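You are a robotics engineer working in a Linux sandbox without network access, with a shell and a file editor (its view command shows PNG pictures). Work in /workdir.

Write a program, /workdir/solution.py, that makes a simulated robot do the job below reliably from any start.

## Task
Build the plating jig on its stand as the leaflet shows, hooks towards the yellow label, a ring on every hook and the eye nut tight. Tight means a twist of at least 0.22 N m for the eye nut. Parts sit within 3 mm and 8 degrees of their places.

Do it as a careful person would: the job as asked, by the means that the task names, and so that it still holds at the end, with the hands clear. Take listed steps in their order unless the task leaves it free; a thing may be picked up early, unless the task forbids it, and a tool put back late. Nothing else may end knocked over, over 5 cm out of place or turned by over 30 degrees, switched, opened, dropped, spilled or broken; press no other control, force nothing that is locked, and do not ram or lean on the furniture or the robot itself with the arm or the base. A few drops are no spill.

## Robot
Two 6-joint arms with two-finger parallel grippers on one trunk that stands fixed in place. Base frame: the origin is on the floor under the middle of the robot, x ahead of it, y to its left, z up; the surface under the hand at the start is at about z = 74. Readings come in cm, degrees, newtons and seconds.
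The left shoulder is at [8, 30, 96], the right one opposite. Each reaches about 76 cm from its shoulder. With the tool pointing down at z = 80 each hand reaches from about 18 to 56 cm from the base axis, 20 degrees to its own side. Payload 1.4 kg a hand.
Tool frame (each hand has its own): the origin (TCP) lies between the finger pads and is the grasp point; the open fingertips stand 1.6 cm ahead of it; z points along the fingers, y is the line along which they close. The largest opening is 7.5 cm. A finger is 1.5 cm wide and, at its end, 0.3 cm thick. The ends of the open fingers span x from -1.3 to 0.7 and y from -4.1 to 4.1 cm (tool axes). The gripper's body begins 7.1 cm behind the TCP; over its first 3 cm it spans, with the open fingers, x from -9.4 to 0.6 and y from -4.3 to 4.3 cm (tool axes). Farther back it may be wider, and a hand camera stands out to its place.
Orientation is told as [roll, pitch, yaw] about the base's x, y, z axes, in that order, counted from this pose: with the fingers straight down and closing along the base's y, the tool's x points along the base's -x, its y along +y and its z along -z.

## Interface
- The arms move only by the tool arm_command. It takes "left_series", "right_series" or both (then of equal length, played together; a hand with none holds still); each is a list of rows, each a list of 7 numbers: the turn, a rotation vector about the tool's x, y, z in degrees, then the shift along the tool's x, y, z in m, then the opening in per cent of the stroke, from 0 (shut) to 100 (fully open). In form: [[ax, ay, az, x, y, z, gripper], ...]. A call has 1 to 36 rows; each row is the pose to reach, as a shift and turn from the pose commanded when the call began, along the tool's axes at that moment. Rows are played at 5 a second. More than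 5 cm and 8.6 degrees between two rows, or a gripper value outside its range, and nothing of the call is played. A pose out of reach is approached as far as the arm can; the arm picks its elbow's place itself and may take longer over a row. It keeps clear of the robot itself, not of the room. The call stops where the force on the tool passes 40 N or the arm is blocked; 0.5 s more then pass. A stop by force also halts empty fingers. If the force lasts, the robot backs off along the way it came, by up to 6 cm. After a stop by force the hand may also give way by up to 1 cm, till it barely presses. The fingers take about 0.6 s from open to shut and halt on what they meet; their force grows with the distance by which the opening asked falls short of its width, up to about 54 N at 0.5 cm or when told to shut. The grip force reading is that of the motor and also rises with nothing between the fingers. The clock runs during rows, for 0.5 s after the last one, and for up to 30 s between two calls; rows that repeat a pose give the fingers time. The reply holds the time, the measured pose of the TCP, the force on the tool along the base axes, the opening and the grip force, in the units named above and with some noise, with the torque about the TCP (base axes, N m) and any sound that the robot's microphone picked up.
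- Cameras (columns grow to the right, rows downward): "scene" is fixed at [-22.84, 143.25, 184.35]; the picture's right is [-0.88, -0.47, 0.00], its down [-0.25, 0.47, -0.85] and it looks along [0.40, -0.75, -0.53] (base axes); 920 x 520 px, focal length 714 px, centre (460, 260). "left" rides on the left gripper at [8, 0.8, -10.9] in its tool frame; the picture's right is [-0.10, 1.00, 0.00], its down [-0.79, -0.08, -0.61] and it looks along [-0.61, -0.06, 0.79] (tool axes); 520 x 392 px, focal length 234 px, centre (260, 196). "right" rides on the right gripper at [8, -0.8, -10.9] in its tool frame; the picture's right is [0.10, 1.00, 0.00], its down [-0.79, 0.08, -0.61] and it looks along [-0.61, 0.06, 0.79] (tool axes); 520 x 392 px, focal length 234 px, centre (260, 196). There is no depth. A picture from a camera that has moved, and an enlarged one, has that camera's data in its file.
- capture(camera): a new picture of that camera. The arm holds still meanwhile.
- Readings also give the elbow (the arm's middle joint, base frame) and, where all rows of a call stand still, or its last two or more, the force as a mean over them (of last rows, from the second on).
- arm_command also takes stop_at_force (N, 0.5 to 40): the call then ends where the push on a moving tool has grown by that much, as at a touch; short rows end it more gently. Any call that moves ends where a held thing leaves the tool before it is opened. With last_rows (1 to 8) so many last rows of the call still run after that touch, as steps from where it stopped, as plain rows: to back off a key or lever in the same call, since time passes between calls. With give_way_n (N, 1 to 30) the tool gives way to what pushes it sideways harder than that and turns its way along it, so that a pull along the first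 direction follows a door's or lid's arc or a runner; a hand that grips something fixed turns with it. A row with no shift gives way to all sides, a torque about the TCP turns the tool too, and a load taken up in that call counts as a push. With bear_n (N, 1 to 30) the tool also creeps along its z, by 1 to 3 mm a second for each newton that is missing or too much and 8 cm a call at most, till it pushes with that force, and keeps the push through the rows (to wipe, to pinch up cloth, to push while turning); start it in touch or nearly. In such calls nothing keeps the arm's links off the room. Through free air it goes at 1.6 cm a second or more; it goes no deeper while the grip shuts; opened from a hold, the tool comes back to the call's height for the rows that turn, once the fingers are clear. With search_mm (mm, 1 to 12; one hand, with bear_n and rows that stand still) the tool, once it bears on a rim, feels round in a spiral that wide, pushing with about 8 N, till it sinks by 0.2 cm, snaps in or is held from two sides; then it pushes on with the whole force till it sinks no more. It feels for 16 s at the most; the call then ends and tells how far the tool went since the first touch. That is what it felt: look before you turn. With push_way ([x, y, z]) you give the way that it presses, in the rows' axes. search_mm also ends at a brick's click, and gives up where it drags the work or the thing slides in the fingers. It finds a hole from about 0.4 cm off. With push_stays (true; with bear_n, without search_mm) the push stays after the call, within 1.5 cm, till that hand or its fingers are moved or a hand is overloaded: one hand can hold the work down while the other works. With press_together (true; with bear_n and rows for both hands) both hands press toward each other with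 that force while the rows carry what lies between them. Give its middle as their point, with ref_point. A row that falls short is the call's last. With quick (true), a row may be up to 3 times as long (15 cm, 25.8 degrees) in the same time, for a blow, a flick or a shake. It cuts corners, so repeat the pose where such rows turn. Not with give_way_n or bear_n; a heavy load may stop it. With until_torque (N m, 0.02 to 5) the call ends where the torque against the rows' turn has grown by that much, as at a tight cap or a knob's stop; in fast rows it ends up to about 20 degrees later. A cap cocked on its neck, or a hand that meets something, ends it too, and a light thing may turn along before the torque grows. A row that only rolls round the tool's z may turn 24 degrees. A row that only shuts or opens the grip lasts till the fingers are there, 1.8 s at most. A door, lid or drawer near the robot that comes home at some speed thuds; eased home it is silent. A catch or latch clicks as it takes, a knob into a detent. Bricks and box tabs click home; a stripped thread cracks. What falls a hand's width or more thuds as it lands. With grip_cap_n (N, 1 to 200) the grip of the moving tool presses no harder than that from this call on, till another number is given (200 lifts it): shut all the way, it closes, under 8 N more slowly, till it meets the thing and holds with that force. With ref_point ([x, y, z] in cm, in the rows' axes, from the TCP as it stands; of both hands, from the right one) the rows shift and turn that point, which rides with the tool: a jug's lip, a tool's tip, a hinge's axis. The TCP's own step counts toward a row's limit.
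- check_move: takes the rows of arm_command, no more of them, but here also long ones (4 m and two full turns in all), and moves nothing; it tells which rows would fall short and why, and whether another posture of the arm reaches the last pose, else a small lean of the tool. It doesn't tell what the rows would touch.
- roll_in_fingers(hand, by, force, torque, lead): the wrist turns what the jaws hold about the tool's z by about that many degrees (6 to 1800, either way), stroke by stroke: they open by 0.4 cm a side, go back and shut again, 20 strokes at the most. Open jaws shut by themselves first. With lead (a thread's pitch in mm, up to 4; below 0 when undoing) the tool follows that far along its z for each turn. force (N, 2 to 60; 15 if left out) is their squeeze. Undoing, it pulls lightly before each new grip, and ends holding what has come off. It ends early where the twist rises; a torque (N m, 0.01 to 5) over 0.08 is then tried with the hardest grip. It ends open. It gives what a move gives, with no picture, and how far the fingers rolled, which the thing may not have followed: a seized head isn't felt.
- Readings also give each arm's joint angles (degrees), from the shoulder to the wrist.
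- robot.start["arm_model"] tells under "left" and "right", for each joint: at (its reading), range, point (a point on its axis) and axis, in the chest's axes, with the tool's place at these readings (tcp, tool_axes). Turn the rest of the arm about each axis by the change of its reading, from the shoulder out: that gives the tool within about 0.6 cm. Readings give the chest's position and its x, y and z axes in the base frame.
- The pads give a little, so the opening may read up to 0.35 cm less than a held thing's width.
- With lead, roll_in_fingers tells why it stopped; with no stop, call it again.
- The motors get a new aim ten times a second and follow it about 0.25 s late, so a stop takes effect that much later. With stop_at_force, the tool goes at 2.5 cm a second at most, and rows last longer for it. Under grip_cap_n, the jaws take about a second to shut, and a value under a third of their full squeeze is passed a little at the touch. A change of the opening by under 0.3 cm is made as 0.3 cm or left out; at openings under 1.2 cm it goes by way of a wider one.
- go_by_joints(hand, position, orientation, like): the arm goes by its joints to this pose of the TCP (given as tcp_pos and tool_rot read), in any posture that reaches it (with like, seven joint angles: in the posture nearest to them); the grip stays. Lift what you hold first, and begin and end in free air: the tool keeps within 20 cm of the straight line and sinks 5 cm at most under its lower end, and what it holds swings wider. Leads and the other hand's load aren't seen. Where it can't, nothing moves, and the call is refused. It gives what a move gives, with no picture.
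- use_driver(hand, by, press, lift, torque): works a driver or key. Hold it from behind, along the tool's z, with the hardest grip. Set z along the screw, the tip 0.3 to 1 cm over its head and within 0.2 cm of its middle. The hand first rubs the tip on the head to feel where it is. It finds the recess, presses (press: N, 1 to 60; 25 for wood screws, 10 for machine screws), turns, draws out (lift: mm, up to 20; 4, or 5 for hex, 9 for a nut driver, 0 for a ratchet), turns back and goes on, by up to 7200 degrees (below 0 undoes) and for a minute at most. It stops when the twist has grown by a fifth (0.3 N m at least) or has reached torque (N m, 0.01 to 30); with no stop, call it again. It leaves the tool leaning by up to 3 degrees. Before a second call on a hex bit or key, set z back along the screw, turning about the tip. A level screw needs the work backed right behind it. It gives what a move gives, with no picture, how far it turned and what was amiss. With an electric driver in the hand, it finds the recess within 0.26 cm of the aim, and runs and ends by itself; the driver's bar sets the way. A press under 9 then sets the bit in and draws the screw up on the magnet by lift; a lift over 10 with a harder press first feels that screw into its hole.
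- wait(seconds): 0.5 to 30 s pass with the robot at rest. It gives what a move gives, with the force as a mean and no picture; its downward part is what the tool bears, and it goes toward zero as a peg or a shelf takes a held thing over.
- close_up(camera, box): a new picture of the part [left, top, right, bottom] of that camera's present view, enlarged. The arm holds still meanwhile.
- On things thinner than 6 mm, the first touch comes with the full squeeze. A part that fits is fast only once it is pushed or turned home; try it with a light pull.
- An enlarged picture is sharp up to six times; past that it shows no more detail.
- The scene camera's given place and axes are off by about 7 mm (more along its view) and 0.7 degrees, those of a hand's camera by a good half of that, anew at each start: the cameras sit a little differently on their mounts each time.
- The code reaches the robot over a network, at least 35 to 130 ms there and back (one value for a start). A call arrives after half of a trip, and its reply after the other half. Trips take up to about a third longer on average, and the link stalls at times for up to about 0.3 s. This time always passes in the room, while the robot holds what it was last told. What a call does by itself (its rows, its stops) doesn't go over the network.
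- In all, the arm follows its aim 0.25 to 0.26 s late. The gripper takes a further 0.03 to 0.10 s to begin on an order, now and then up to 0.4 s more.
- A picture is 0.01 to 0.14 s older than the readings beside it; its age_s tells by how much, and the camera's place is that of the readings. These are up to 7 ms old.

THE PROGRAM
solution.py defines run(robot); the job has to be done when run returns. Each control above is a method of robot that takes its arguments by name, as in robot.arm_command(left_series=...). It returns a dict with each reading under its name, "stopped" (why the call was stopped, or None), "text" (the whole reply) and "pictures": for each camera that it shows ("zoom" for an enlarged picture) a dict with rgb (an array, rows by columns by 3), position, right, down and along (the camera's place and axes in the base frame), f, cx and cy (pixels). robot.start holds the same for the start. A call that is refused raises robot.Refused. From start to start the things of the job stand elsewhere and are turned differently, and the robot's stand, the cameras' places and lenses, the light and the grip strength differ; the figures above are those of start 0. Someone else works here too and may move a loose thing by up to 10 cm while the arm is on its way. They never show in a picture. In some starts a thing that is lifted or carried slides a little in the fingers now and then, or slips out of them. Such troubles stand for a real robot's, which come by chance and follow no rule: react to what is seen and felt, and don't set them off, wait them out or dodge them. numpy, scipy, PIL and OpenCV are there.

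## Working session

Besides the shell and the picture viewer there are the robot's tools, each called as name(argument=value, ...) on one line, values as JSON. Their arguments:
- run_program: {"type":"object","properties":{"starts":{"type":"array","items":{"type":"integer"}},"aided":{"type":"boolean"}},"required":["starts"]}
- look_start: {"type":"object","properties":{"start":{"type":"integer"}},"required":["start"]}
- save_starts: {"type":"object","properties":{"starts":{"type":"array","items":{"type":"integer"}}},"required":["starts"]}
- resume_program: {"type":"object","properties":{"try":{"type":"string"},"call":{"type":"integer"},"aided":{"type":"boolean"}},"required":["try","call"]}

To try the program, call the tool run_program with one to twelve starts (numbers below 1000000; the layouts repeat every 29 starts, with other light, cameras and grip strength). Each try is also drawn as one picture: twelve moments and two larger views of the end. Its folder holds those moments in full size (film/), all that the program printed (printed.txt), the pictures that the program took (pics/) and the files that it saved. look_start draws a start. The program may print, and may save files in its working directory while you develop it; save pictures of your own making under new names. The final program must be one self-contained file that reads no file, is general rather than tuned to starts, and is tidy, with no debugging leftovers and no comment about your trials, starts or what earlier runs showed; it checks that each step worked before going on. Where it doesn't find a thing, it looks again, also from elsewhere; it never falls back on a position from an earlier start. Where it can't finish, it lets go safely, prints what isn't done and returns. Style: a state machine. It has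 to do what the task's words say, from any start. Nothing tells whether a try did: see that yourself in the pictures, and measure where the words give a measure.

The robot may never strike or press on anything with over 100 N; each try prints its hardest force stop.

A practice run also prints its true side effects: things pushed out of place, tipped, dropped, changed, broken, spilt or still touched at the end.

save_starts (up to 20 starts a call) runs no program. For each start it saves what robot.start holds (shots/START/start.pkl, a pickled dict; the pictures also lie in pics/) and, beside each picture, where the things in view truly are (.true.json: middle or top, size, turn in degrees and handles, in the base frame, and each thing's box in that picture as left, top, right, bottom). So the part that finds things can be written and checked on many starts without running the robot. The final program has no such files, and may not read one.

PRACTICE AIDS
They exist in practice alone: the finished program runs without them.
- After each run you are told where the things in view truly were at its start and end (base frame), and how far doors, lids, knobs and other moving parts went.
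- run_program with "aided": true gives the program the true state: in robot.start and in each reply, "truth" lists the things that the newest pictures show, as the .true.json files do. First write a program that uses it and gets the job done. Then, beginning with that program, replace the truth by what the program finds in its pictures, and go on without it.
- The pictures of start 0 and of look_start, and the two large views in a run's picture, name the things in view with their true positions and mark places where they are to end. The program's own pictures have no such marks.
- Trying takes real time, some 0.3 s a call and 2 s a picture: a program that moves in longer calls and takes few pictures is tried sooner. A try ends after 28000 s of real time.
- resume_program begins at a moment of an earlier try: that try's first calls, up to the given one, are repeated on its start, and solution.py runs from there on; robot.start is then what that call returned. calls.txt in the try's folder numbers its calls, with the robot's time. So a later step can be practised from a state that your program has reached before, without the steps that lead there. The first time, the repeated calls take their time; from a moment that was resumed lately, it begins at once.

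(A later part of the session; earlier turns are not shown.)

```bash
cd /workdir; cat src/e_bench.py
```

```text
# ---------------------------------------------------------------- finding things

ON_TABLE = spread(0.7, 0.7, 0.02, 0.1, 0.1, 8.0)
IN_SLOT = spread(0.15, 0.08, 0.04, 2.0, 5.0, 2.0)
RACK_PLACE = spread(0.4, 0.4, 0.02, 0.1, 0.1, 2.5)
FIXED = spread(0.4, 0.4, 0.1, 0.3, 0.3, 0.7)
WANTED = {"stand": 1, "leaflet": 1, "tube": 3, "bar": 3, "nut": 1, "washer": 1, "rack": 1}
FACING_ROBOT = ("stand", "leaflet", "rack")


def resting(kind, fallen=False):
    """Poses in which a kind of thing rests on a level at z = 0."""
    flat = [shift(z=0.21) @ turn("y", 90)]
    upright = {"tube": [shift(z=TUBE_LENGTH / 2)], "washer": [shift(z=WASHER_HEIGHT / 2)]}
    toppled = {"tube": [shift(z=1.4) @ turn("x", 90)], "nut": [shift(z=1.2) @ turn("y", 101)],
               "bar": [shift(z=HUB_HEIGHT) @ turn("x", 180), shift(z=1.4) @ turn("y", 90)]}
    poses = flat if kind in RING_KINDS else upright.get(kind, [np.eye(4)])
    return poses + toppled.get(kind, []) if fallen else poses


def hook_evidence(view, T):
    """How clearly bare metal shows where the hooks of a bar at T would be, and not beside them."""
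    points = np.array([[(x, place + aside, z) for place in HOOK_PLACES for x, z in HOOK_PROFILE[1:4]]
                       for aside in (0, -1.0, 1.0)])
    metal = lookup(view.paint_map("steel", 1), view.project(carry(T, points)))
    return np.mean(metal[0] - metal[1:].mean(0))


class Template:
    """Points on a resting thing that show its paints, and points beside it that should not."""

    def __init__(self, kind, rest):
        self.kind, self.rest = kind, rest
        parts = [(SHAPES[ring], T) for ring, T in RING_SLOTS[::-1]] if kind == "rack" else [(SHAPES[kind], rest)]
        inner, paints = [], []
        for shape, T in parts:
            for points, paint in shape.pieces:
                count = 1 if paint == "mirror" else int(6 + np.ptp(points, axis=0).max())
                mix = RANDOM.dirichlet(np.full(len(points), 0.12 if count > 1 else 50), count)
                inner += list(carry(T, 0.9 * mix @ points + 0.1 * points.mean(0)))
                paints += ["steel" if paint == "mirror" else paint] * count
            if shape.wire:
                line = carry(T, shape.wire[0][::3])
                line = line[line[:, 2] > 2.6] if kind == "rack" else line
                inner, paints = inner + list(line), paints + [shape.wire[2]] * len(line)
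        self.inner, self.paints = np.array(inner), np.array(paints)
        self.source = np.repeat(np.arange(len(inner)), 12)
        room = 0.4 + parts[0][0].slim
        outer = self.inner[self.source] + RANDOM.normal(size=(len(self.source), 3)) * room * [1.5, 1.5, 0.5]
        distance = np.min([shape.distance(carry(inverse(T), outer)) for shape, T in parts], 0)
        beside = RANDOM.permutation(np.flatnonzero((distance > 0.7 * room) & (outer[:, 2] > 0)))[:len(inner) + 20]
        self.outer, self.source = outer[beside], self.source[beside]

    def likeness(self, view, places):
        """How well the picture matches at each place: x, y and yaw on the table."""
        T = shift(places[:, 0], places[:, 1], TABLE) @ turn("z", places[:, 2])
        inner, outer = view.project(carry(T, self.inner)), view.project(carry(T, self.outer))
        score = np.zeros(len(places))
        for paint in set(self.paints):
            image, own = view.paint_map(paint, 1), self.paints == paint
            weight = 0.25 if paint == "steel" and self.kind == "bar" else 1.0
            seen = (lookup(image, inner[:, own]) * view.inside(inner[:, own], 0)).mean(1)
            score += weight * (seen - lookup(image, outer[:, own[self.source]]).mean(1))
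        if self.kind in FACING_ROBOT:
            return score / len(set(self.paints))
        return score * (0.4 + 0.6 * ramp(lookup(view.paint_map("table", 8), outer).mean(1), 0.1, 0.4))

    def guesses(self, view, known):
        """Likely poses, best first, grown from pixels of the first paint that no known thing explains."""
        paint = self.paints[0]
        shown = view.paint_map(paint, 1) > 0.5
        if self.kind not in FACING_ROBOT:
            shown &= view.paint_map(paint, 16) < 0.7
        pixels = RANDOM.permutation(np.argwhere(shown))[:6000, ::-1] + 0.5
        ground = view.on_level(pixels, TABLE)
        pixels = pixels[(ground[:, 0] > 15) & (np.linalg.norm(ground - view.eye, axis=1) < 150)]
        for shape, T in known:
            pixels = pixels[np.isinf(first_hits(view, pixels, shape, T)).all(1)]
        if len(pixels) < 5:
            return []
        _, cell, crowd = np.unique(pixels // 12, axis=0, return_inverse=True, return_counts=True)
        chance = (0.1 + lookup(view.paint_map("table", 16), pixels[None])[0]) / crowd[cell.ravel()] ** 0.7
        pixels = RANDOM.choice(pixels, 2500, p=chance / chance.sum())
        anchors = RANDOM.choice(self.inner[self.paints == paint], len(pixels))
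        widest = 12 if self.kind in FACING_ROBOT else 180
        yaws = RANDOM.uniform(-widest, widest, len(pixels))
        places = np.c_[(view.on_level(pixels, TABLE + anchors[:, 2:])
                        - carry(turn("z", yaws), anchors[:, None])[:, 0])[:, :2], yaws]
        sway = 40 / SHAPES[self.kind].radius
        for size in (1.0, 0.6, 0.4, 0.25, 0.15, 0):
            score = self.likeness(view, places) - (places[:, 0] < 15) - (places[:, 0] > 95)
            places, score, best = places[np.argsort(-score)], np.sort(score)[::-1], []
            while len(places) and len(best) < 8 and score[0] > 0.15:
                best.append(places[0])
                far = np.linalg.norm(places[:, :2] - places[0, :2], axis=1) > 2.0
                places, score = places[far], score[far]
            if not best:
                return []
            places = np.repeat(best, 80, 0) + RANDOM.normal(size=(80 * len(best), 3)) * size * [1, 1, sway]
            if self.kind == "bar":
                places[::3, 2] += 180
            places = np.vstack([best, places])
        best = np.array(best)
        best = best[self.likeness(view, best) > (0.15 if self.kind == "rack" else 0.28)]
        return [shift(x, y, TABLE) @ turn("z", yaw) @ self.rest for x, y, yaw in best]


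class Bench:
    """The two hands, the things on the table, and looking and moving among them."""

    def __init__(self, robot):
        self.belief, self.things, self.templates, self.surveyed = Belief(), [], {}, False
        self.hands = [Hand(robot, self.belief, side) for side in SIDES]
        self.chest = shift(*robot.start["chest position"]) @ shift(6)
        for hand in self.hands:
            view = View(hand.first_picture, hand.camera, hand.cast)
            self.learn_cast(hand, view)
            self.fit_fingers(hand, view)

    def other(self, hand):
        return self.hands[hand is self.hands[0]]

    def all_of(self, kind):
        return [thing for thing in self.things if thing.kind == kind and not thing.lost]

    def solids(self, *left_out):
        return [(thing.shape, thing.world()) for thing in self.things if not thing.lost and thing not in left_out]

    def hiders(self, *left_out):
        return self.solids(*left_out) + [part for hand in self.hands for part in hand.parts()]

    # ------------------------------------------------------------ looking

    def learn_cast(self, hand, view):
        seen, cast = colour_cast(view)
        if seen > hand.wood_seen:
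            hand.wood_seen, hand.cast, view.cast, view.maps = seen, cast, cast, {}

    def fit_fingers(self, hand, view):
        shape, T = hand.parts()[0]
        fit = Fit(view, shape, T, self.solids(), self.belief.relative(hand.tool, hand.camera, T[:3, 3])[1])
        if fit.quality > 0.7 and fit.surprise < 25:
            self.belief.absorb(hand.tool, hand.camera, fit)

    def trial(self, view, thing):
        view.refresh()
        T = thing.world()
        return Fit(view, thing.shape, T, self.hiders(thing), self.belief.relative(thing, view.frame, T[:3, 3])[1])

    def fit(self, view, thing, least=0.5, fewest=14):
        """Fits a thing in a picture, with its slack if need be, and takes a good fit in.

        Returns whether the fit was good, or None if too little of the thing shows.
        """
        saved = self.belief.covariance.copy()
        for share in (0, 1):
            thing.stir(share)
            thing.last_fit = fit = self.trial(view, thing)
            if fit.count >= fewest and fit.quality > least - 0.1 * (thing.kind in RING_KINDS) and fit.surprise < 20:
                self.belief.absorb(thing, view.frame, fit)
                return True
        self.belief.covariance = saved
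        return False if fit.count >= fewest else None

    def zoom_box(self, hand, points, margin):
        """The part of a hand's picture that holds the points with a margin in cm; None if that is all of it."""
        view = View(hand.first_picture, hand.camera, hand.cast)
        pixels = view.project(points)
        pad = margin * view.focal / np.maximum(view.local(points)[:, 2:], 5)
        low, high = np.clip((pixels - pad).min(0), 0, view.size), np.clip((pixels + pad).max(0), 0, view.size)
        size = view.size * max(((high - low) / view.size).max(), 1 / 5)
        corner = np.clip((low + high - size) / 2, 0, view.size - size)
        return None if size[0] > 0.85 * view.size[0] else np.r_[corner, corner + size].round().astype(int).tolist()

    def look(self, hand, things, points=None, margin=1.2):
        """One enlarged picture of the things (or of these points), and for each whether it was there."""
        if points is None:
            points = np.vstack([carry(thing.world(), thing.shape.corners) for thing in things])
        view = hand.picture(self.zoom_box(hand, points, margin))
        return [self.fit(view, thing) for thing in things]

    def missing(self):
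        counts = dict(WANTED, **{kind: 4 for kind in RING_KINDS if self.all_of("rack")})
        return [kind for kind, count in counts.items() if len(self.all_of(kind)) < count]

    def scan(self, hand, fallen=False):
        """A wide picture: refits what is known and looks for what is missing."""
        view = hand.picture()
        self.learn_cast(hand, view)
        for thing in self.all_of("stand") + self.all_of("bar") + self.all_of("tube"):
            thing.stir(0.15)
            self.fit(view, thing, 0.7, 40)
        for kind in self.missing():
            for index, rest in enumerate(resting(kind, fallen)):
                if (kind, index) not in self.templates:
                    self.templates[kind, index] = Template(kind, rest)
                view.refresh()
                guesses = self.templates[kind, index].guesses(view, self.hiders()) if kind in self.missing() else []
                for seen in [inverse(view.camera) @ T for T in guesses[:5]]:
                    if kind in self.missing():
                        self.try_guess(hand, view, kind, rest, hand.camera.world() @ seen)

    def try_guess(self, hand, view, kind, rest, T):
        """Accepts a guessed thing if its outline fits, also in an enlarged picture, and if it has room."""
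        ground = T @ inverse(rest)
        T = shift(*ground[:2, 3], TABLE) @ turn("z", azimuth_of(ground[:, 0])) @ rest
        if self.crowded(kind, T):
            return
        doubt = in_own_axes(ON_TABLE * (np.diag([1, 1, 1, 1, 1, 9]) if kind == "nut" else 1), rest)
        saved, known = self.belief.snapshot(), list(self.things)
        twins = [thing for thing in self.all_of(kind) if thing.parent is None and apart(thing.world(), T)[0] < 4]
        if twins:
            thing = twins[0]
            thing.put(None, T, doubt)
        else:
            thing = Thing(self.belief, kind, None, T, RACK_PLACE if kind == "rack" else doubt)
            self.things.append(thing)
        found = self.confirm_rack(hand, thing) if kind == "rack" else self.confirm(hand, view, thing)
        if not found or self.crowded(kind, thing.world(), thing):
            self.things = known
            self.belief.restore(saved)
        elif kind in FACING_ROBOT:
            thing.slack = FIXED

    def crowded(self, kind, T, *left_out):
        middle = T[None, :3, 3] + [0, 0, 0.3]
        return any(shape.distance(carry(inverse(place), middle))[0] < (-0.2 if kind in RING_KINDS else 0.5)
                   for shape, place in self.solids(*left_out))

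    def confirm(self, hand, view, thing):
        view.refresh()
        T = thing.world()
        if thing.kind in FACING_ROBOT:
            return self.fit(view, thing, 0.65, 60)
        shown, whole = (len(outline(view, thing.shape, T, others, 2.0)[0]) for others in (self.hiders(thing), []))
        if shown < 0.7 * whole or view.inside(view.project(carry(T, thing.shape.corners)), 0).mean() < 0.8:
            return False
        if whole > 100 and self.trial(view, thing).quality < 0.45:
            return False
        view = hand.picture(self.zoom_box(hand, carry(T, thing.shape.corners), 1.2))
        if thing.kind == "bar":
            seen = self.trial(view, thing).pose
            lead = hook_evidence(view, seen) - hook_evidence(view, seen @ turn("z", 180))
            if abs(lead) < 0.15:
                return False
            thing.put(None, T @ turn("z", 180 * (lead < 0)), thing.slack)
        return self.fit(view, thing, 0.62)

    def confirm_rack(self, hand, rack):
        rings = [Thing(self.belief, kind, rack, slot, IN_SLOT) for kind, slot in RING_SLOTS[::-1]]
        self.things += rings
        seen = self.look(hand, rings)
        return all(seen[:4]) and sum(map(bool, seen)) >= 9

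    # ------------------------------------------------------------ keeping clear

    def clearance(self, hand, joints, opening=None, left_out=(), loaded=False, alone=False):
        """Least room, up to 3 cm, round arm and hand (and load, if asked) at each set of joint angles."""
        frames = hand.frames(np.atleast_2d(joints))
        balls = hand_balls(hand.sign)
        if loaded and hand.load is not None:
            carried = load_balls(hand.load.kind)
            balls = np.vstack([balls, np.c_[carry(hand.load.T, carried[:, :3]), carried[:, 3:]]])
        opening = np.reshape(max(hand.width, hand.opening) if opening is None else opening, (-1, 1, 1))
        centres = carry(frames[-1], balls[:, :3]) + opening / 2 * balls[:, 5:] * frames[-1][:, None, :3, 1]
        centres = np.concatenate([centres] + [carry(frames[k], part[:, :3]) for k, part in ARM_BALLS.items()], 1)
        sizes = np.vstack([balls[:, 3:5]] + [part[:, 3:5] for part in ARM_BALLS.values()]).sum(1)
        radii = np.broadcast_to(sizes, centres.shape[:2])
        room = np.minimum(centres[..., 2] - TABLE - radii + TIP_ALLOWANCE * (sizes < 0.25), 3.0)
        low, high = centres.min((0, 1)) - 9, centres.max((0, 1)) + 9
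        for shape, T in self.solids(hand.load, *left_out) + [(CHEST, self.chest)] + self.unknown_space():
            corners = carry(T, shape.corners)
            if np.all(corners.max(0) > low) and np.all(corners.min(0) < high):
                local = carry(inverse(T), centres)
                near = (np.abs(local - shape.middle) - shape.corners[-1] + shape.middle).max(-1) < radii + room
                if near.any():
                    room[near] = np.minimum(room[near], shape.distance(local[near]) - radii[near])
        if not alone:
            theirs = self.other(hand).bulk()
            gaps = (cdist(centres.reshape(-1, 3), theirs[:, :3]) - theirs[:, 3]).min(1)
            room = np.minimum(room, gaps.reshape(room.shape) - radii)
        return room.min(1)

    def unknown_space(self):
        """Room that may hold tall things which have not been found yet."""
        depth = 41 if not self.all_of("stand") else 58 if not self.all_of("leaflet") else None
        fog = [] if depth is None else [(FOG, shift(depth, 0, TABLE))]
        return [] if self.surveyed else fog + [(MIST, shift(z=TABLE))]

    def route(self, hand, goal, margin=1.5):
        """Waypoints in joint angles to the goal: the shortest free way on a random map."""
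        def room(joints):
            return self.clearance(hand, joints, loaded=True)

        ends = np.array([hand.joints, goal])
        at_ends = room(ends)

        def free(a, b):
            way = np.linspace(a, b, int(np.abs(b - a) @ [1, 1, 0.8, 0.5, 0.4, 0.25] / 1.2) + 2)
            needed = np.minimum((at_ends - 0.15 + 0.08 * cdist(way, ends)).min(1), margin)
            return np.all(room(way) >= needed)

        if free(*ends):
            return ends[1:]
        for width in (12, 20, 35, 50):
            nodes = ends[0] + RANDOM.uniform(-0.1, 1.1, (120, 1)).clip(0, 1) * (ends[1] - ends[0])
            nodes = nodes + RANDOM.normal(size=(120, 6)) * width * RANDOM.uniform(0.4, 1.2, (120, 1)) - [0, width / 2, 0, 0, 0, 0]
            nodes = nodes[hand.solve(hand.frames(nodes)[-1])[1] > 3]
            nodes = np.vstack([ends, nodes[(room(nodes) > margin + 0.5) & (np.abs(nodes[:, 0]) < 100) & (nodes[:, 2] > 25)]])
            lengths = cdist(*[nodes * [1, 1, 0.8, 0.6, 0.6, 0.4]] * 2) + 10
            lengths[0, 1] = lengths[1, 0] = 0
            checked = set()
            for _ in range(80):
                total, before = shortest_path(lengths, indices=1, return_predecessors=True)
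                if np.isinf(total[0]):
                    break
                way = [0]
                while way[-1] != 1:
                    way.append(before[way[-1]])
                for a, b in zip(way, way[1:]):
                    if (a, b) not in checked and not free(nodes[a], nodes[b]):
                        lengths[a, b] = lengths[b, a] = 0
                        break
                    checked.add((a, b))
                else:
                    return nodes[way[1:]]
        return None

    def make_room(self, hand, poses):
        """Parks the other hand if it is in the way at any of these tool poses."""
        joints = hand.solve(np.asarray(poses))[0]
        if np.any(self.clearance(hand, joints, loaded=True) < self.clearance(hand, joints, loaded=True, alone=True)):
            self.park(self.other(hand))

    def travel(self, hand, T, insist=True):
        """Takes a hand to T through free air; if it insists, the other hand gives way."""
        hand.anchor()
        goal, spare = hand.solve(T)
        if spare < 0:
            raise Trouble("a pose is out of reach")
        path = self.route(hand, goal)
        if path is None and insist:
            self.park(self.other(hand))
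            path = self.route(hand, goal)
        if path is None:
            raise Trouble("there is no free way")
        if not hand.follow(path, 1.0 if hand.load is None else 0.8):
            raise Trouble(f"the arm was stopped: {hand.reply['stopped']}")

    def park(self, hand):
        if np.abs(PARKED - hand.joints).max() > 5:
            self.travel(hand, hand.frames(PARKED)[-1], insist=False)

    def go_and_see(self, hand, points, distances, elevations, azimuths=None, left_out=(), alone=False):
        """Takes a camera to the nearest free place from which the points show; says whether there is one."""
        count, target = 400, points.mean(0)
        if azimuths is None:
            azimuths = azimuth_of(target - hand.origin[:3, 3]) + np.array([-50, 50])
        limits = np.array([azimuths, elevations, distances], float)
        azimuth, elevation, distance = RANDOM.uniform(*limits.T, (count, 3)).T
        eyes = target - (turn("z", azimuth) @ turn("y", elevation))[:, :3, 0] * distance[:, None]
        poses = shift(*eyes.T) @ pointing(azimuth, 68 - elevation) @ shift(*-hand.camera.T[:3, 3])
        blockers = self.solids(*left_out) + ([] if alone else self.other(hand).parts())

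        def shows(eye, shapes):
            depths = [shape.depths(carry(inverse(T), eye), (points - eye) @ T[:3, :3]).min(1) for shape, T in shapes]
            return np.mean(np.min(depths + [np.ones(len(points))], 0) > 0.97) > 0.7

        view = View(hand.first_picture, hand.camera, hand.cast)
        sight = target - view.eye
        now = azimuth_of(sight), -math.degrees(math.asin(unit(sight)[2])), np.linalg.norm(sight)
        if (np.all(np.abs(now - limits.mean(1)) < np.ptp(limits, axis=1) / 2 + 3) and view.local(target)[2] > 0
                and view.inside(view.project(points), 30).all() and shows(view.eye, blockers + hand.parts())):
            return True
        joints, spare = hand.solve(poses)
        usable = np.flatnonzero(spare > 5)
        usable = usable[np.argsort(np.abs(joints[usable] - hand.joints).max(1))][:100]
        for k in usable[self.clearance(hand, joints[usable], alone=alone) > 2.5] if len(usable) else []:
            if shows(eyes[k], blockers):
                if alone:
                    self.make_room(hand, [poses[k]])
                self.travel(hand, poses[k], insist=alone)
                return True
        return False


TIP_ALLOWANCE = 0.5
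FOG = Shape([(block((0, 60), (-70, 70), (0, 27)), "unknown")])
MIST = Shape([(block((18, 100), (-70, 110), (0, 7)), "unknown")])
PARKED = np.array([-30.0, -45, 120, 72, 90, 0])
```

```bash
cd /workdir; cat src/f_plan.py
```

```text
# ---------------------------------------------------------------- grasps, places and plans

STAND_OFF, GAPE, LET_GO, LIFT = 4.0, 2.0, 1.0, 3.0
STROKE_TURN = 90.0
Hold = namedtuple("Hold", "pose width cost lifts")
Plan = namedtuple("Plan", "hand thing grasp hold berth")


def hold(point, azimuth, pitch, spot, width, cost=0.0, lifts=True):
    """A grasp, in the thing's frame, that brings a spot (x, z) of the tool to the point."""
    return Hold(shift(*point) @ pointing(azimuth, pitch) @ shift(-spot[0], 0, -spot[1]), width, cost, lifts)


def low_tip(pitch):
    """The spot of the fingertip that comes nearest to the table."""
    return 0.6 * min(pitch / 30, 1), 1.6


def bar_holds():
    """By the hub from the hooks' side, to build with; by the hub otherwise, to turn; by an arm or hook, to drag."""
    holds = [hold((-0.55 * side, 0, 0.25 + 1.17 * math.sin(math.radians(pitch))), 90 - 90 * side, pitch,
                  (-0.55, 1.6), 2.8, 0.2) for side in (1, -1) for pitch in (30, 44, 47, 50, 53)]
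    for azimuth in (90, -90):
        holds += [hold((0, 0, 0.3), azimuth, pitch, low_tip(pitch), 2.8) for pitch in (0, 15, 30, 45)]
        holds += [hold((0, y, 0.3), azimuth, pitch, low_tip(pitch), 1.04, 0.5, False)
                  for y in (-9.5, -6.5, 6.5, 9.5) for pitch in (15, 30, 45)]
    return holds + [hold((-2.6, y, 0.05), 0, pitch, low_tip(pitch), 0.56, 1.0, False)
                    for y in HOOK_PLACES for pitch in (35, 50)]


def ring_holds(kind):
    """Pinches of the wire: skewed about it, leaning along it, and more or less deep between the fingers."""
    line, thickness, _ = SHAPES[kind].wire
    places = (-0.7, 0, 0.7) if kind == "triangle ring" else (0,)
    upright = itertools.product(places, range(-45, 46, 15), range(-60, 61, 20), (0.75, 1.0))
    lying = itertools.product((0,), (-90, -75, -60, 60, 75, 90), (-45, -25, 0, 25, 45), (1.35,))
    holds = []
    for along, twist, lean, depth in itertools.chain(upright, lying):
        T = (turn("x", 180) @ shift(0, along, -line[:, 2].min()) @ turn("y", twist) @ pointing(90, lean)
             @ shift(0.1, 0, -depth))
        if hand_shape(2 * thickness + 0.35).distance(carry(inverse(T), line)).min() > thickness - 0.02:
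            cost = (twist / 60) ** 2 + (lean / 110) ** 2 + 1.2 * (depth - 0.75)
            holds.append(Hold(T, 2 * thickness, cost, True))
    return holds


HOLDS = {
    "tube": [hold((0, 0, z), 0, pitch, (0, 0.9), 2.8) for pitch in (0, 25, 45, 52, 58, 64) for z in (1.0, 1.5)],
    "bar": bar_holds(),
    "washer": [hold((0, 0, -WASHER_HEIGHT / 2), 0, pitch, low_tip(pitch), 2.8, pitch / 100)
               for pitch in (0, 20, 35, 42, 50, 55)],
    "nut": [hold((0, 0, EYE_CENTRE), azimuth, pitch, (0, 0.2), width, cost)
            for azimuth, width, cost in ((90, 0.7, 0), (0, 3.4, 1.5)) for pitch in (0, 25, 40, 48, 55, 62, 70)],
    **{kind: ring_holds(kind) for kind in RING_KINDS},
}


def symmetries(kind):
    """Turns after which a thing looks the same."""
    if kind in RING_KINDS:
        spins, flip = turn("x", np.arange(0, 360, 120 if kind == "triangle ring" else 15)), turn("z", 180)
    elif kind in ("tube", "washer"):
        spins, flip = turn("z", np.arange(0, 360, 12)), turn("x", 180)
    else:
        return turn("z", [0, 180] if kind == "nut" else [0])
    return np.concatenate([spins, spins @ flip])


class Berth:
    """A place for a thing on an anchor (None: the table), the poses that will do there, and the way in.

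    The way is a list of moves of the goal in the anchor's frame, from the stand-off to where the hand lets go.
    """

    def __init__(self, kind, anchor, rest, way, slack, goals=None, costs=0.0):
        self.kind, self.anchor, self.rest, self.way, self.slack = kind, anchor, rest, np.array(way), slack
        self.goals, self.costs = rest @ symmetries(kind) if goals is None else goals, costs
        self.thing = None

    def base(self):
        return np.eye(4) if self.anchor is None else self.anchor.world()


def post_berths(stand):
    """The places on the post, from the bottom up; entry is the rise at which a part clears the stud."""
    berths, level = [], PLATE_TOP
    for kind in ("tube", "bar") * 3 + ("washer", "nut"):
        bottom, top = SHAPES[kind].corners[[0, -1], 2]
        rest, entry = shift(z=level - bottom), STUD_TOP - level
        way = shift(z=np.r_[entry + 1.8, np.linspace(entry, 0, int(entry / 5) + 2)])
        slack = spread(0.05, 0.05, 0.1, 1.5, 1.5, 2.5)
        berth = Berth(kind, stand, rest, way, slack)
        if kind == "nut":
            berth.way = np.concatenate([way[:2], turn("z", [-STROKE_TURN / 2, -STROKE_TURN])])
            berth.goals, berth.slack = rest @ turn("z", np.arange(0, 360, 5)), spread(0.03, 0.03, 0.2, 0.7, 0.7, 15)
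        berth.entry = entry
        berths.append(berth)
        level += top - bottom
    return berths


def hook_berths(bar, kind):
    """The places of a bar's four rings; a ring may come in swung a little about its hook."""
    line, thickness, _ = SHAPES[kind].wire
    drop = 2.04 if kind == "triangle ring" else math.sqrt((line[0, 1] - thickness) ** 2 - 0.28 ** 2)
    rise = {"large ring": 1.8, "triangle ring": 2.0, "small ring": 1.65}[kind]
    way = shift([-3.3, -1.3, 0, 0, 0], 0, [rise, rise, rise, rise / 2, 0.15])
    swings, alike = np.array([0, -8, 8, -16, 16]), symmetries(kind)
    berths = []
    for place in HOOK_PLACES:
        hook = shift(DIP_X, place, DIP_Z)
        goals = (hook @ turn("y", swings) @ shift(z=-drop))[:, None] @ alike
        berths.append(Berth(kind, bar, hook @ shift(z=-drop), way, spread(0.25, 0.1, 0.08, 4, 5, 8),
                            goals.reshape(-1, 4, 4), np.repeat((swings / 20) ** 2, len(alike))))
    return berths


def table_berth(kind, rest, way=shift(z=[LIFT, 0.05])):
    return Berth(kind, None, rest, way, in_own_axes(ON_TABLE, pose(rest[:3, :3], (0, 0, 0))))


class Planner:
    """Rates grasps by the joints' spare travel and the room round the hand; below zero means impossible."""

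    def __init__(self, bench):
        self.bench = bench

    def rate(self, hand, stages, costs, left_out=()):
        """Score of each candidate; a stage holds their tool poses and openings at one moment."""
        alive, spare, joints = np.flatnonzero(np.isfinite(costs)), np.full(len(costs), 25.0), []
        for tools, _ in stages:
            joints.append(np.zeros((len(costs), 6)))
            joints[-1][alive], left = hand.solve(tools[alive])
            spare[alive] = np.minimum(spare[alive], left)
            alive = alive[spare[alive] > 3]
        ease = 10 + 1.5 * np.sqrt(np.maximum(spare, 0) / 25) - costs
        alive = alive[np.argsort(-ease[alive] + RANDOM.uniform(0, 1, len(alive)))][:700]
        room = np.full(len(costs), 1.5)
        for (_, openings), angles in zip(stages, joints):
            if len(alive):
                found = self.bench.clearance(hand, angles[alive], openings[alive], left_out, alone=True)
                room[alive] = np.minimum(room[alive], found)
                alive = alive[room[alive] > 0.2]
        score = np.full(len(costs), -np.inf)
        score[alive] = ease[alive] + 1.2 * np.log(room[alive])
        return score

    def picks(self, hand, thing, T, holds, wanted=True):
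        """For each hold, the score of the best way to take the thing at T, and that grasp."""
        grasps = symmetries(thing.kind) @ np.array([hold.pose for hold in holds])[:, None]
        tools = (T @ grasps).reshape(-1, 4, 4)
        widths = np.repeat([hold.width for hold in holds], grasps.shape[1])
        costs = np.repeat(np.where(wanted, [hold.cost for hold in holds], np.inf), grasps.shape[1])
        lifts = np.repeat([LIFT * hold.lifts for hold in holds], grasps.shape[1])
        stages = [(tools, widths + GAPE), (tools @ shift(z=-STAND_OFF / 2), widths + GAPE),
                  (tools @ shift(z=-STAND_OFF), widths + GAPE), (shift(z=lifts) @ tools, widths)]
        score = self.rate(hand, stages, costs, [thing]).reshape(len(holds), -1)
        return score.max(1), grasps[np.arange(len(holds)), score.argmax(1)]

    def places(self, hand, berth, holds, wanted=True, left_out=()):
        """For each hold, the score of the best way into the berth, and that goal."""
        goals = (berth.goals @ np.array([hold.pose for hold in holds])[:, None]).reshape(-1, 4, 4)
        widths = np.repeat([hold.width for hold in holds], len(berth.goals))
        costs = np.where(wanted, np.zeros(len(holds)), np.inf)[:, None] + berth.costs + np.zeros(len(berth.goals))
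        way = berth.base() @ berth.way
        last = way[-1] @ goals
        stages = [(last, widths + LET_GO)] + [(move @ goals, widths) for move in way[:-1]]
        stages.append((last @ shift(z=-STAND_OFF), widths + LET_GO))
        score = self.rate(hand, stages, costs.ravel(), left_out).reshape(len(holds), -1)
        return score.max(1), berth.goals[score.argmax(1)]

    def direct(self, things, berths):
        """A plan that takes one of the things to one of the berths and leaves good plans for the other berths."""
        holds = HOLDS[berths[0].kind]
        scores, plans = np.full((len(berths), max(len(things), len(berths))), -100.0), {}
        for hand in self.bench.hands:
            picks = [self.picks(hand, thing, thing.world(), holds, [hold.lifts for hold in holds]) for thing in things]
            wanted = np.any([np.isfinite(score) for score, _ in picks], 0)
            for row, berth in enumerate(berths if wanted.any() else []):
                placing = self.places(hand, berth, holds, wanted, things if len(things) == 1 else ())[0]
                for column, (picking, grasps) in enumerate(picks):
                    best = np.argmax(picking + placing)
                    if picking[best] + placing[best] > scores[row, column]:
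                        scores[row, column] = picking[best] + placing[best]
                        plans[row, column] = Plan(hand, things[column], grasps[best], holds[best], berth)
        pairs = [pair for pair in zip(*linear_sum_assignment(-scores)) if pair in plans]
        return plans[max(pairs, key=scores.__getitem__)] if pairs else None

    def free_spots(self, thing, count):
        """Resting poses with room round them, on the part of the table where the parts were seen."""
        rest, balls = resting(thing.kind)[0], load_balls(thing.kind)
        places = RANDOM.uniform([25, -35, -180], [65, 65, 180], (60 * count, 3))
        places = places[np.argsort(np.linalg.norm(places[:, :2] - thing.world()[:2, 3], axis=1)
                                   * RANDOM.uniform(0.3, 1, len(places)))]
        spots = shift(*places[:, :2].T, TABLE) @ turn("z", places[:, 2]) @ rest
        points = carry(spots, balls[:, :3])
        room = -(points[..., :2] @ self.bench.table_edges[:, :2].T + self.bench.table_edges[:, 2]).max(2) + 4
        for shape, T in self.bench.solids(thing):
            room = np.minimum(room, shape.distance(carry(inverse(T), points).reshape(-1, 3)).reshape(room.shape))
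        return spots[(room - balls[:, 3]).min(1) > 3.0][:count]

    def relay(self, thing, berth):
        """A plan that sets the thing down where a hand can then take it to the berth."""
        holds, hands = HOLDS[thing.kind], self.bench.hands
        lifts = np.array([hold.lifts for hold in holds])
        picks = [self.picks(hand, thing, thing.world(), holds, lifts) for hand in hands]
        ends = [self.places(hand, berth, holds, lifts, [thing])[0] for hand in hands]
        if not (np.isfinite(ends).any() and np.isfinite([score for score, _ in picks]).any()):
            return None
        found = []
        for spot in self.free_spots(thing, 150):
            onward = max((self.picks(hand, thing, spot, holds, np.isfinite(end))[0] + end).max()
                         for hand, end in zip(hands, ends))
            for hand, (picking, grasps) in zip(hands, picks) if onward > 0 else []:
                stop = table_berth(thing.kind, spot)
                total = picking + self.places(hand, stop, holds, np.isfinite(picking), [thing])[0]
                if total.max() > 0:
                    found.append((onward + total.max(), Plan(hand, thing, grasps[total.argmax()],
                                                             holds[total.argmax()], stop)))
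            if len(found) >= 6:
                break
        return max(found, key=lambda entry: entry[0])[1] if found else None

    def drag(self, thing):
        """A plan that pulls a far thing along the table towards the robot."""
        holds, T, balls = HOLDS[thing.kind], thing.world(), load_balls(thing.kind)
        for length, aside, hand in itertools.product((12, 7, 4), (0, 25, -25), self.bench.hands):
            picking, grasps = self.picks(hand, thing, T, holds)
            pull = length * turn("z", azimuth_of(hand.origin[:3, 3] - T[:3, 3]) + aside)[:3, 0]
            stop = table_berth(thing.kind, shift(*pull) @ T, shift(*np.outer(-pull, [0.6, 0.3, 0])))
            swept = carry(stop.way @ stop.rest, balls[:, :3]).reshape(-1, 3)
            if min(shape.distance(carry(inverse(place), swept)).min() for shape, place in self.bench.solids(thing)) > 2:
                total = picking + self.places(hand, stop, holds, np.isfinite(picking), [thing])[0]
                if total.max() > 0:
                    return Plan(hand, thing, grasps[total.argmax()], holds[total.argmax()]._replace(lifts=False), stop)
        return None
```

```bash
cd /workdir; cat src/g_job.py; cat dev/hooks.py dev/x5.py
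```

```text
# ---------------------------------------------------------------- the job

LOOKOUTS = ((58, 12), (40, -15), (36, 15), (56, -18), (36, 48), (62, 48), (68, 28), (66, -5), (30, 0), (48, 30))
IN_GRIP = spread(0.12, 0.03, 0.12, 1.0, 2.0, 1.0)
RING_IN_GRIP = spread(0.15, 0.04, 0.15, 5.0, 4.0, 3.0)
SLIDING = spread(0.4, 0.05, 0.4, 5.0, 10.0, 4.0)
THREAD_LEAD, TIGHT_TWIST = 0.175, 0.4


class Builder:
    """The state machine: each state does its step, checks it and returns the next state."""

    def __init__(self, robot):
        self.bench = Bench(robot)
        self.planner = Planner(self.bench)
        self.berths, self.given_up, self.plan, self.goal, self.escape = [], [], None, None, []
        self.troubles = self.searches = 0
        self.tight = False

    def run(self, state):
        while state is not None:
            try:
                state = state()
            except Trouble as trouble:
                print(f"{state.__name__}: {trouble}")
                self.troubles += 1
                state = self.recover if self.troubles < 12 else self.finish

    # ------------------------------------------------------------ finding

    def scan_spot(self, x, y, fallen):
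        """Scans a part of the table with a hand that can see it."""
        points = block((x - 4, x + 4), (y - 4, y + 4), (TABLE + 1,))
        for hand in self.bench.hands[::1 if y > 0 else -1]:
            if self.bench.go_and_see(hand, points, (30, 42) if fallen else (38, 52), (40, 75) if x > 45 else (58, 80),
                                     left_out=() if self.bench.surveyed else self.bench.things, alone=True):
                return self.bench.scan(hand, fallen)

    def survey(self):
        bench = self.bench
        for hand in bench.hands:
            if hand.pose()[2, 3] < TABLE + 20:
                hand.line(shift(-8, 0, 14) @ hand.pose(), 1.0)
                bench.park(hand)
        for count, (x, y) in enumerate(LOOKOUTS * 3):
            if count >= 4 and not bench.missing():
                break
            bench.park(bench.hands[y > 0])
            self.scan_spot(x + RANDOM.normal() * count / 8, y + RANDOM.normal() * count / 8, False)
        if not (bench.all_of("stand") and bench.all_of("leaflet")):
            return self.finish
        corners = np.vstack([carry(T, shape.corners) for shape, T in bench.solids()])
        bench.surveyed, bench.table_edges = True, ConvexHull(corners[:, :2]).equations
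        self.berths = post_berths(bench.all_of("stand")[0])
        return self.choose

    def seek(self, thing):
        """Looks from other sides for a thing that did not show where it should be."""
        for elevations, aside in (((25, 50), 0), ((45, 75), 25), ((25, 60), -25)):
            points = carry(thing.world(), thing.shape.corners)
            for hand in self.bench.hands[::1 if points[0, 1] > 5 else -1]:
                azimuths = azimuth_of(points[0] - hand.origin[:3, 3]) / 2 + aside + np.array([-25, 25])
                if hand.load is None and self.bench.go_and_see(hand, points, (24, 36), elevations, azimuths,
                                                               [thing, thing.parent], alone=True):
                    if self.bench.look(hand, [thing])[0]:
                        return True
                    break
        return False

    def search(self):
        """Looks over the table, first where it was last, for a part that has moved or fallen."""
        kind = self.next_berths()[0].kind
        self.searches += 1
        lost = [thing.world()[:2, 3] for thing in self.bench.things if thing.lost and thing.kind == kind]
        for x, y in lost[-1:] * 2 + list(LOOKOUTS):
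            self.scan_spot(x + 3 * RANDOM.normal(), y + 3 * RANDOM.normal(), True)
            if self.loose(kind):
                break
        return self.choose

    # ------------------------------------------------------------ choosing

    def next_berths(self):
        """The empty berths of the leaflet's next step."""
        empty = [berth for berth in self.berths if berth.thing is None and berth not in self.given_up]
        return [berth for berth in empty if berth is empty[0] or berth.kind == empty[0].kind in RING_KINDS]

    def loose(self, kind):
        placed = [berth.thing for berth in self.berths]
        return [thing for thing in self.bench.all_of(kind) if thing not in placed]

    def choose(self):
        berths = self.next_berths()
        if not berths:
            return self.finish
        things = sorted(self.loose(berths[0].kind), key=lambda thing: thing.world()[0, 3])
        if not things and self.searches < 2:
            return self.search
        ways = [lambda: self.planner.direct(things, berths)] * bool(things)
        ways += [lambda thing=thing: self.planner.relay(thing, berths[0]) for thing in things]
        ways += [lambda thing=thing: self.planner.drag(thing) for thing in things if thing.kind == "bar"]
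        self.plan = next(filter(None, (way() for way in ways)), None)
        if self.plan is not None:
            return self.reach
        if berths[0].kind not in RING_KINDS:
            return self.finish
        self.given_up += berths
        return self.choose

    # ------------------------------------------------------------ picking

    def reach(self):
        hand, thing, grasp, hold, _ = self.plan
        hand.opening = hold.width + GAPE
        self.bench.make_room(hand, thing.world() @ grasp @ shift(z=[-STAND_OFF, 0]))
        self.bench.travel(hand, thing.world() @ grasp @ shift(z=-STAND_OFF))
        planned = thing.world() @ grasp
        thing.stir(0.3)
        if not self.bench.look(hand, [thing])[0]:
            thing.lost = not self.seek(thing)
            self.troubles += 1
            return self.choose
        distance, angle = apart(planned, thing.world() @ grasp)
        return self.grasp if distance < 1.2 and angle < 10 else self.choose

    def grasp(self):
        hand, thing, grasp, hold, _ = self.plan
        T = thing.world() @ grasp
        hand.line(T @ shift(z=-1.5), 0.4)
        self.bench.look(hand, [thing])
        T = thing.world() @ grasp
        self.escape = [T @ shift(z=-STAND_OFF)]
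        hand.line(T, 0.2, free=False)
        hand.settle(T, 1.2 * unit(unit(-T[:3, 2]) + [0, 0, 0.5]), np.array([0.2, 0.2, 0.2]))
        if np.linalg.norm(hand.miss(T)) > 0.6:
            raise Trouble(f"the fingers did not get round the {thing.kind}")
        error = step_of(inverse(hand.pose()) @ thing.world() @ grasp)
        width = hand.grip(0, 4)
        if not max(hold.width - 0.5, 0.05) < width < hold.width + 0.4:
            raise Trouble(f"the {thing.kind} is not between the fingers")
        held = nudge(error * [1, 0, 1, 0, 1, 0]) @ inverse(grasp)
        thing.put(hand.tool, held, in_own_axes(RING_IN_GRIP if thing.kind in RING_KINDS else IN_GRIP, held),
                  in_own_axes(SLIDING, held))
        hand.load, self.escape = thing, []
        if not hold.lifts:
            return self.pull
        hand.line(shift(z=LIFT) @ hand.pose(), 0.3)
        self.bench.look(hand, [thing])
        return self.bring

    def pull(self):
        hand, berth = self.plan.hand, self.plan.berth
        self.goal = berth.rest
        hand.line(self.way_in()[-1], 0.25, free=False)
        return self.release

    # ------------------------------------------------------------ placing

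    def way_in(self):
        """The tool's poses on the way into the berth, by the newest beliefs."""
        return self.plan.berth.base() @ self.plan.berth.way @ self.goal @ inverse(self.plan.thing.T)

    def bring(self):
        hand, thing, _, hold, berth = self.plan
        score, goals = self.planner.places(hand, berth, [hold._replace(pose=inverse(thing.T))])
        if score[0] < 0:
            return self.put_aside
        self.goal = goals[0]
        self.bench.make_room(hand, self.way_in()[:1])
        self.bench.travel(hand, self.way_in()[0])
        if berth.anchor is None:
            return self.set_down
        return self.hang if thing.kind in RING_KINDS else self.thread

    def watch(self, points, things, azimuths, elevations):
        """Looks at the things with both cameras; says for each whether one of them saw it."""
        hand, other = self.plan.hand, self.bench.other(self.plan.hand)
        seen = [self.bench.look(hand, things, points)]
        if self.bench.go_and_see(other, points, (24, 36), elevations, azimuths, things):
            seen.append(self.bench.look(other, things, points))
        return np.any(np.array(seen, bool), 0)

    def watch_stud(self):
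        hand, thing, _, _, berth = self.plan
        azimuths = np.sort(azimuth_of(hand.pose()[:, 2]) + hand.sign * np.array([50, 105]))
        points = carry(berth.base(), block((-0.7, 0.7), (-0.7, 0.7), (STUD_TOP - 2.5, STUD_TOP + 3)))
        return self.watch(points, [berth.anchor, thing], azimuths, (8, 35)).all()

    def thread(self):
        """Brings the part over the stud and lowers it until it is caught."""
        hand, thing, _, _, berth = self.plan
        berth.anchor.stir(0.2)
        thing.stir(0.15)
        self.bench.look(hand, [berth.anchor, thing], carry(thing.world(), thing.shape.corners), 3.0)
        if not self.watch_stud():
            raise Trouble(f"the {thing.kind} does not show over the stud")
        tolerance = {"tube": 0.2, "bar": 0.1}.get(thing.kind, 0.06)
        for _ in range(3):
            T = shift(z=0.5) @ self.way_in()[1]
            hand.line(T, 0.15)
            hand.settle(T, (0, 0, 1.2), np.array([tolerance, tolerance, 0.4]))
            self.watch_stud()
            if np.linalg.norm(hand.miss(self.way_in()[1])[:2]) < 1.5 * tolerance:
                break
        self.escape = [self.way_in()[0]]
        if thing.kind == "nut":
            return self.screw
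        self.lower(berth.entry - 0.8, 0.08)
        self.bench.make_room(hand, self.way_in())
        if berth.entry > 3:
            self.lower(berth.entry - 3, 0.12)
        for rise in berth.way[2:, 2, 3]:
            self.lower(rise, 0.3)
        return self.release

    def lower(self, rise, pace):
        hand, berth = self.plan.hand, self.plan.berth
        T = berth.base() @ shift(z=rise) @ self.goal @ inverse(self.plan.thing.T)
        if not hand.line(T, pace, free=False) or hand.miss(T)[2] > 0.55:
            raise Trouble(f"the {berth.kind} does not go down the post")

    def hang(self):
        hand, ring, _, _, berth = self.plan
        bar = berth.anchor
        bar.stir(0.6)
        ring.stir(0.15)
        self.bench.look(hand, [bar.parent, bar], carry(bar.world(), bar.shape.corners))
        points = np.vstack([carry(T, ring.shape.corners) for T in (ring.world(), berth.base() @ berth.rest)])
        if not self.watch(points, [bar, ring], (-45, 45), (20, 50)).all():
            raise Trouble(f"the {ring.kind} does not show before its hook")
        way = self.way_in()
        self.bench.make_room(hand, way)
        hand.line(way[0] + 0.35 * (way[2] - way[0]), 0.2)
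        self.escape = [way[2], way[0]]
        hand.line(way[2], 0.12, free=False)
        hand.settle(way[2], -0.8 * berth.base()[:3, 0], np.array([0.2, 0.3, 0.35]))
        if np.linalg.norm(hand.miss(way[2])) > 0.55:
            raise Trouble(f"the {ring.kind} does not go over its hook")
        hand.line(way[-1], 0.12, free=False)
        return self.release

    def set_down(self):
        self.plan.thing.stir(0.15)
        self.bench.look(self.plan.hand, [self.plan.thing])
        self.plan.hand.line(self.way_in()[-1], 0.2, free=False)
        return self.release

    def put_aside(self):
        """Sets the held part on a free spot of the table, to take it anew."""
        hand, thing, _, hold, _ = self.plan
        spots = self.planner.free_spots(thing, 40)
        lowest = (carry(thing.world(), load_balls(thing.kind)[:, :3])[:, 2] - load_balls(thing.kind)[:, 3]).min()
        as_held = pose(thing.world()[:3, :3], (0, 0, TABLE + thing.world()[2, 3] - lowest))
        for rest in list(spots) + [shift(*spot[:2, 3]) @ turn("z", 30 * RANDOM.normal()) @ as_held for spot in spots]:
            berth = table_berth(thing.kind, rest)
            if self.planner.places(hand, berth, [hold._replace(pose=inverse(thing.T))])[0][0] > 0:
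                self.plan = self.plan._replace(berth=berth)
                return self.bring
        raise Trouble(f"there is no room for the {thing.kind}")

    def release(self):
        hand, thing, _, hold, berth = self.plan
        self.escape = [hand.pose() @ shift(z=-STAND_OFF)]
        hand.load, berth.thing = None, thing
        thing.put(berth.anchor, berth.rest, berth.slack)
        hand.grip(hold.width + LET_GO, 3)
        hand.line(self.escape.pop(), 0.25)
        return self.check

    def check(self):
        hand, thing, _, _, berth = self.plan
        if thing.kind in RING_KINDS and berth.anchor is not None:
            berth.anchor.stir(0.6)
            seen = self.watch(carry(thing.world(), thing.shape.corners), [berth.anchor, thing], (-45, 45), (20, 50))[1]
        else:
            seen = self.bench.look(hand, [thing])[0]
        if not (seen or self.seek(thing)):
            thing.lost, berth.thing = True, None
            raise Trouble(f"the {thing.kind} is not where it was put")
        if berth.anchor is not None:
            self.troubles = self.searches = 0
            if thing.kind == "bar":
                level = sum(each.kind == "bar" and each.thing is not None for each in self.berths) - 1
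                after = self.berths.index(berth) + 1
                self.berths[after:after] = hook_berths(thing, RING_KINDS[level])
        return self.choose

    def screw(self):
        return self.finish

    # ------------------------------------------------------------ when things go wrong, and the end

    def recover(self):
        """Backs out of a tight place, then goes on with the part if it is still held."""
        if self.plan is None:
            return self.choose if self.berths else self.survey
        hand, thing = self.plan.hand, self.plan.thing
        if hand.load is not None and hand.width < 0.05:
            thing.put(None, thing.world(), ON_TABLE)
            hand.load, thing.lost = None, True
        if hand.load is None and self.escape:
            hand.grip(self.plan.hold.width + GAPE, 3)
        escape, self.escape = self.escape, []
        for T in escape:
            hand.line(T, 0.25, free=False)
        return self.choose if hand.load is None else self.bring

    def finish(self):
        for hand in self.bench.hands:
            try:
                self.bench.park(hand)
            except Trouble as trouble:
                print(f"the {hand.side} hand is not parked: {trouble}")
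        print("not done:", [berth.kind for berth in self.berths if berth.thing is None])


def run(robot):
    builder = Builder(robot)
    builder.run(builder.survey)


# ================= practice hooks =================
import pickle, time, os, sys, traceback, types
np.set_printoptions(precision=2, suppress=True, linewidth=200)
class Dev: n=0; calls=0; t=0; pend=None; verbose=True; log=None; stop=None
def six(T): return step_of(T)*[1,1,1,57.296,57.296,57.296]
def say(*a):
    if Dev.log is None: Dev.log=open('log.txt','w')
    print(f'[{Dev.t:.0f}s c{Dev.calls}]',*a,flush=True,file=Dev.log)
_print=print
def print(*a,**k):
    if 'file' not in k: say('!!',*a);_print(f'[{Dev.t:.0f}s]',*a,flush=True)
    else: _print(*a,**k)
class Spy:
    def __init__(s,robot): s.r=robot;s.start=robot.start;s.Refused=robot.Refused
    def __getstate__(s): return {}
    def __getattr__(s,name):
        if name.startswith('__') or name=='r': raise AttributeError(name)
        f=getattr(s.r,name)
        def call(**kw):
            r=f(**kw);Dev.calls+=1;Dev.t=r.get('time',Dev.t)
            if r.get('stopped'): say('STOPPED',r['stopped'])
            for line in r.get('text','').split('\n'):
                if any(w in line.lower() for w in('sound','heard','microphone','out of reach')): say('  >>',line)
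            return r
        return call
def flush_picture():
    if Dev.pend is None: return
    view,name,marks=Dev.pend;Dev.pend=None
    im=np.ascontiguousarray(view.rgb[:,:,::-1].astype(np.uint8))
    for px,col in marks:
        for p in px: cv2.rectangle(im,(int(p[0]),int(p[1])),(int(p[0]),int(p[1])+1),col,-1)
    cv2.imwrite(name,np.ascontiguousarray(im[::-1,::-1]),[1,88])
_picture=Hand.picture
def picture(self,box=None):
    flush_picture();v=_picture(self,box);Dev.n+=1;v.n=Dev.n;v.side=self.side;v.call=Dev.calls;Dev.pend=(v,f'o{Dev.n:03d}.jpg',[]);return v
Hand.picture=picture
_fit=Bench.fit
def fit(self,view,thing,*a,**k):
    if self.surveyed and getattr(Dev,'keep',0):
        view.refresh();T=thing.world()
        pickle.dump(dict(call=view.call,n=view.n,kind=thing.kind,camera=view.camera,cast=view.cast,T=T,prior=self.belief.relative(thing,view.frame,T[:3,3])[1],slack=thing.slack,
            things=[(t.kind,t.world()) for t in self.things if t is not thing and not t.lost],hands=[(h.width,h.frames(h.joints)) for h in self.hands],held=any(h.load is thing for h in self.hands)),open('fits.pkl','ab'))
    r=_fit(self,view,thing,*a,**k);f=thing.last_fit
    if r is not None:
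        if Dev.pend and Dev.pend[0] is view:
            view.refresh();Dev.pend[2].append((view.project(outline(view,thing.shape,thing.world(),self.hiders(thing),7)[0]),(255,0,255) if r else (0,0,255)))
    if Dev.verbose and (self.surveyed or (thing.kind not in RING_KINDS and r is not None)): say(f'  p{view.n} {view.side[0]} f{view.focal:.0f} {thing.kind} {"ok" if r else "NO"} q{f.quality:.2f} n{f.count} s{f.surprise:.0f}',f.step*[1,1,1,57.3,57.3,57.3])
    return r
Bench.fit=fit
_steer=Hand.steer
def steer(self,goals,free=True,**o):
    r=_steer(self,goals,free,**o);T=self.frames(goals[-1])[-1]
    say(f'  mv {self.side[0]} {len(goals)} at',self.pose()[:3,3],'miss',self.miss(T),f'{apart(self.pose(),T)[1]:.1f} F',self.reply[self.side+'_ft_force'],'w',self.width);return r
Hand.steer=steer
_grip=Hand.grip
def grip(self,*a,**k):
    r=_grip(self,*a,**k);say('  grip',a,r,self.reply[self.side+'_grasp_force']);return r
Hand.grip=grip
def report(bench):
    for t in bench.things:
        if t.kind not in RING_KINDS: say(t.kind,six(t.world()),'LOST'*t.lost)
    for h in bench.hands: say(h.side,h.linkage.offsets,six(h.base.T),'lag',h.lag.T.ravel(),'cast',h.cast)
def checkpoint(b,name):
    m=types.ModuleType(__name__);m.__dict__.update(globals());old=sys.modules.get(__name__);sys.modules[__name__]=m
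    t=b.bench.templates;b.bench.templates={};rs=[h.reply for h in b.bench.hands]
    for h in b.bench.hands: h.reply={k:v for k,v in h.reply.items() if k!='pictures'}
    pickle.dump((b,Dev.calls,Dev.n),open(name,'wb'));b.bench.templates=t
    if old is not None: sys.modules[__name__]=old
class Unp(pickle.Unpickler):
    def find_class(s,mod,name): return globals()[name] if name in globals() and not mod.startswith(('numpy','scipy','builtins','collections')) else super().find_class(mod,name)
def restore(name,robot):
    b,Dev.calls,Dev.n=Unp(open(name,'rb')).load()
    for h in b.bench.hands: h.robot=robot
    for t in b.bench.things: t.shape=SHAPES[t.kind]
    return b
def traced(name):
    f=getattr(Builder,name)
    def g(self):
        say(f'== {name}',f'cpu {time.process_time():.0f}')
        if name in('choose','screw'):
            checkpoint(self,f'ck{Dev.calls:04d}.pkl')
            if not getattr(Dev,'rep',0): Dev.rep=1;report(self.bench)
            if Dev.stop and Dev.stop(self): return self.finish
        r=f(self)
        if name=='choose' and r is not None and r.__name__=='reach':
            p=self.plan;say('  plan',p.hand.side,p.thing.kind,p.thing.world()[:3,3],'z',(p.thing.world()@p.grasp)[:3,2],'cost %.2f'%p.hold.cost,'w',p.hold.width,'to',(p.berth.base()@p.berth.rest)[:3,3])
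        return r
    g.__name__=name;setattr(Builder,name,g)
for _n in 'survey search choose reach grasp pull bring thread hang set_down put_aside release check screw tighten inspect recover finish'.split():
    if hasattr(Builder,_n): traced(_n)
def go(robot,ck=None,state='survey'):
    try:
        robot=Spy(robot);b=Builder(robot) if ck is None else restore(ck,robot)
        b.run(getattr(b,state))
        report(b.bench)
    finally: flush_picture()
def run(robot):
    Dev.stop=lambda b:True
    go(robot)
```

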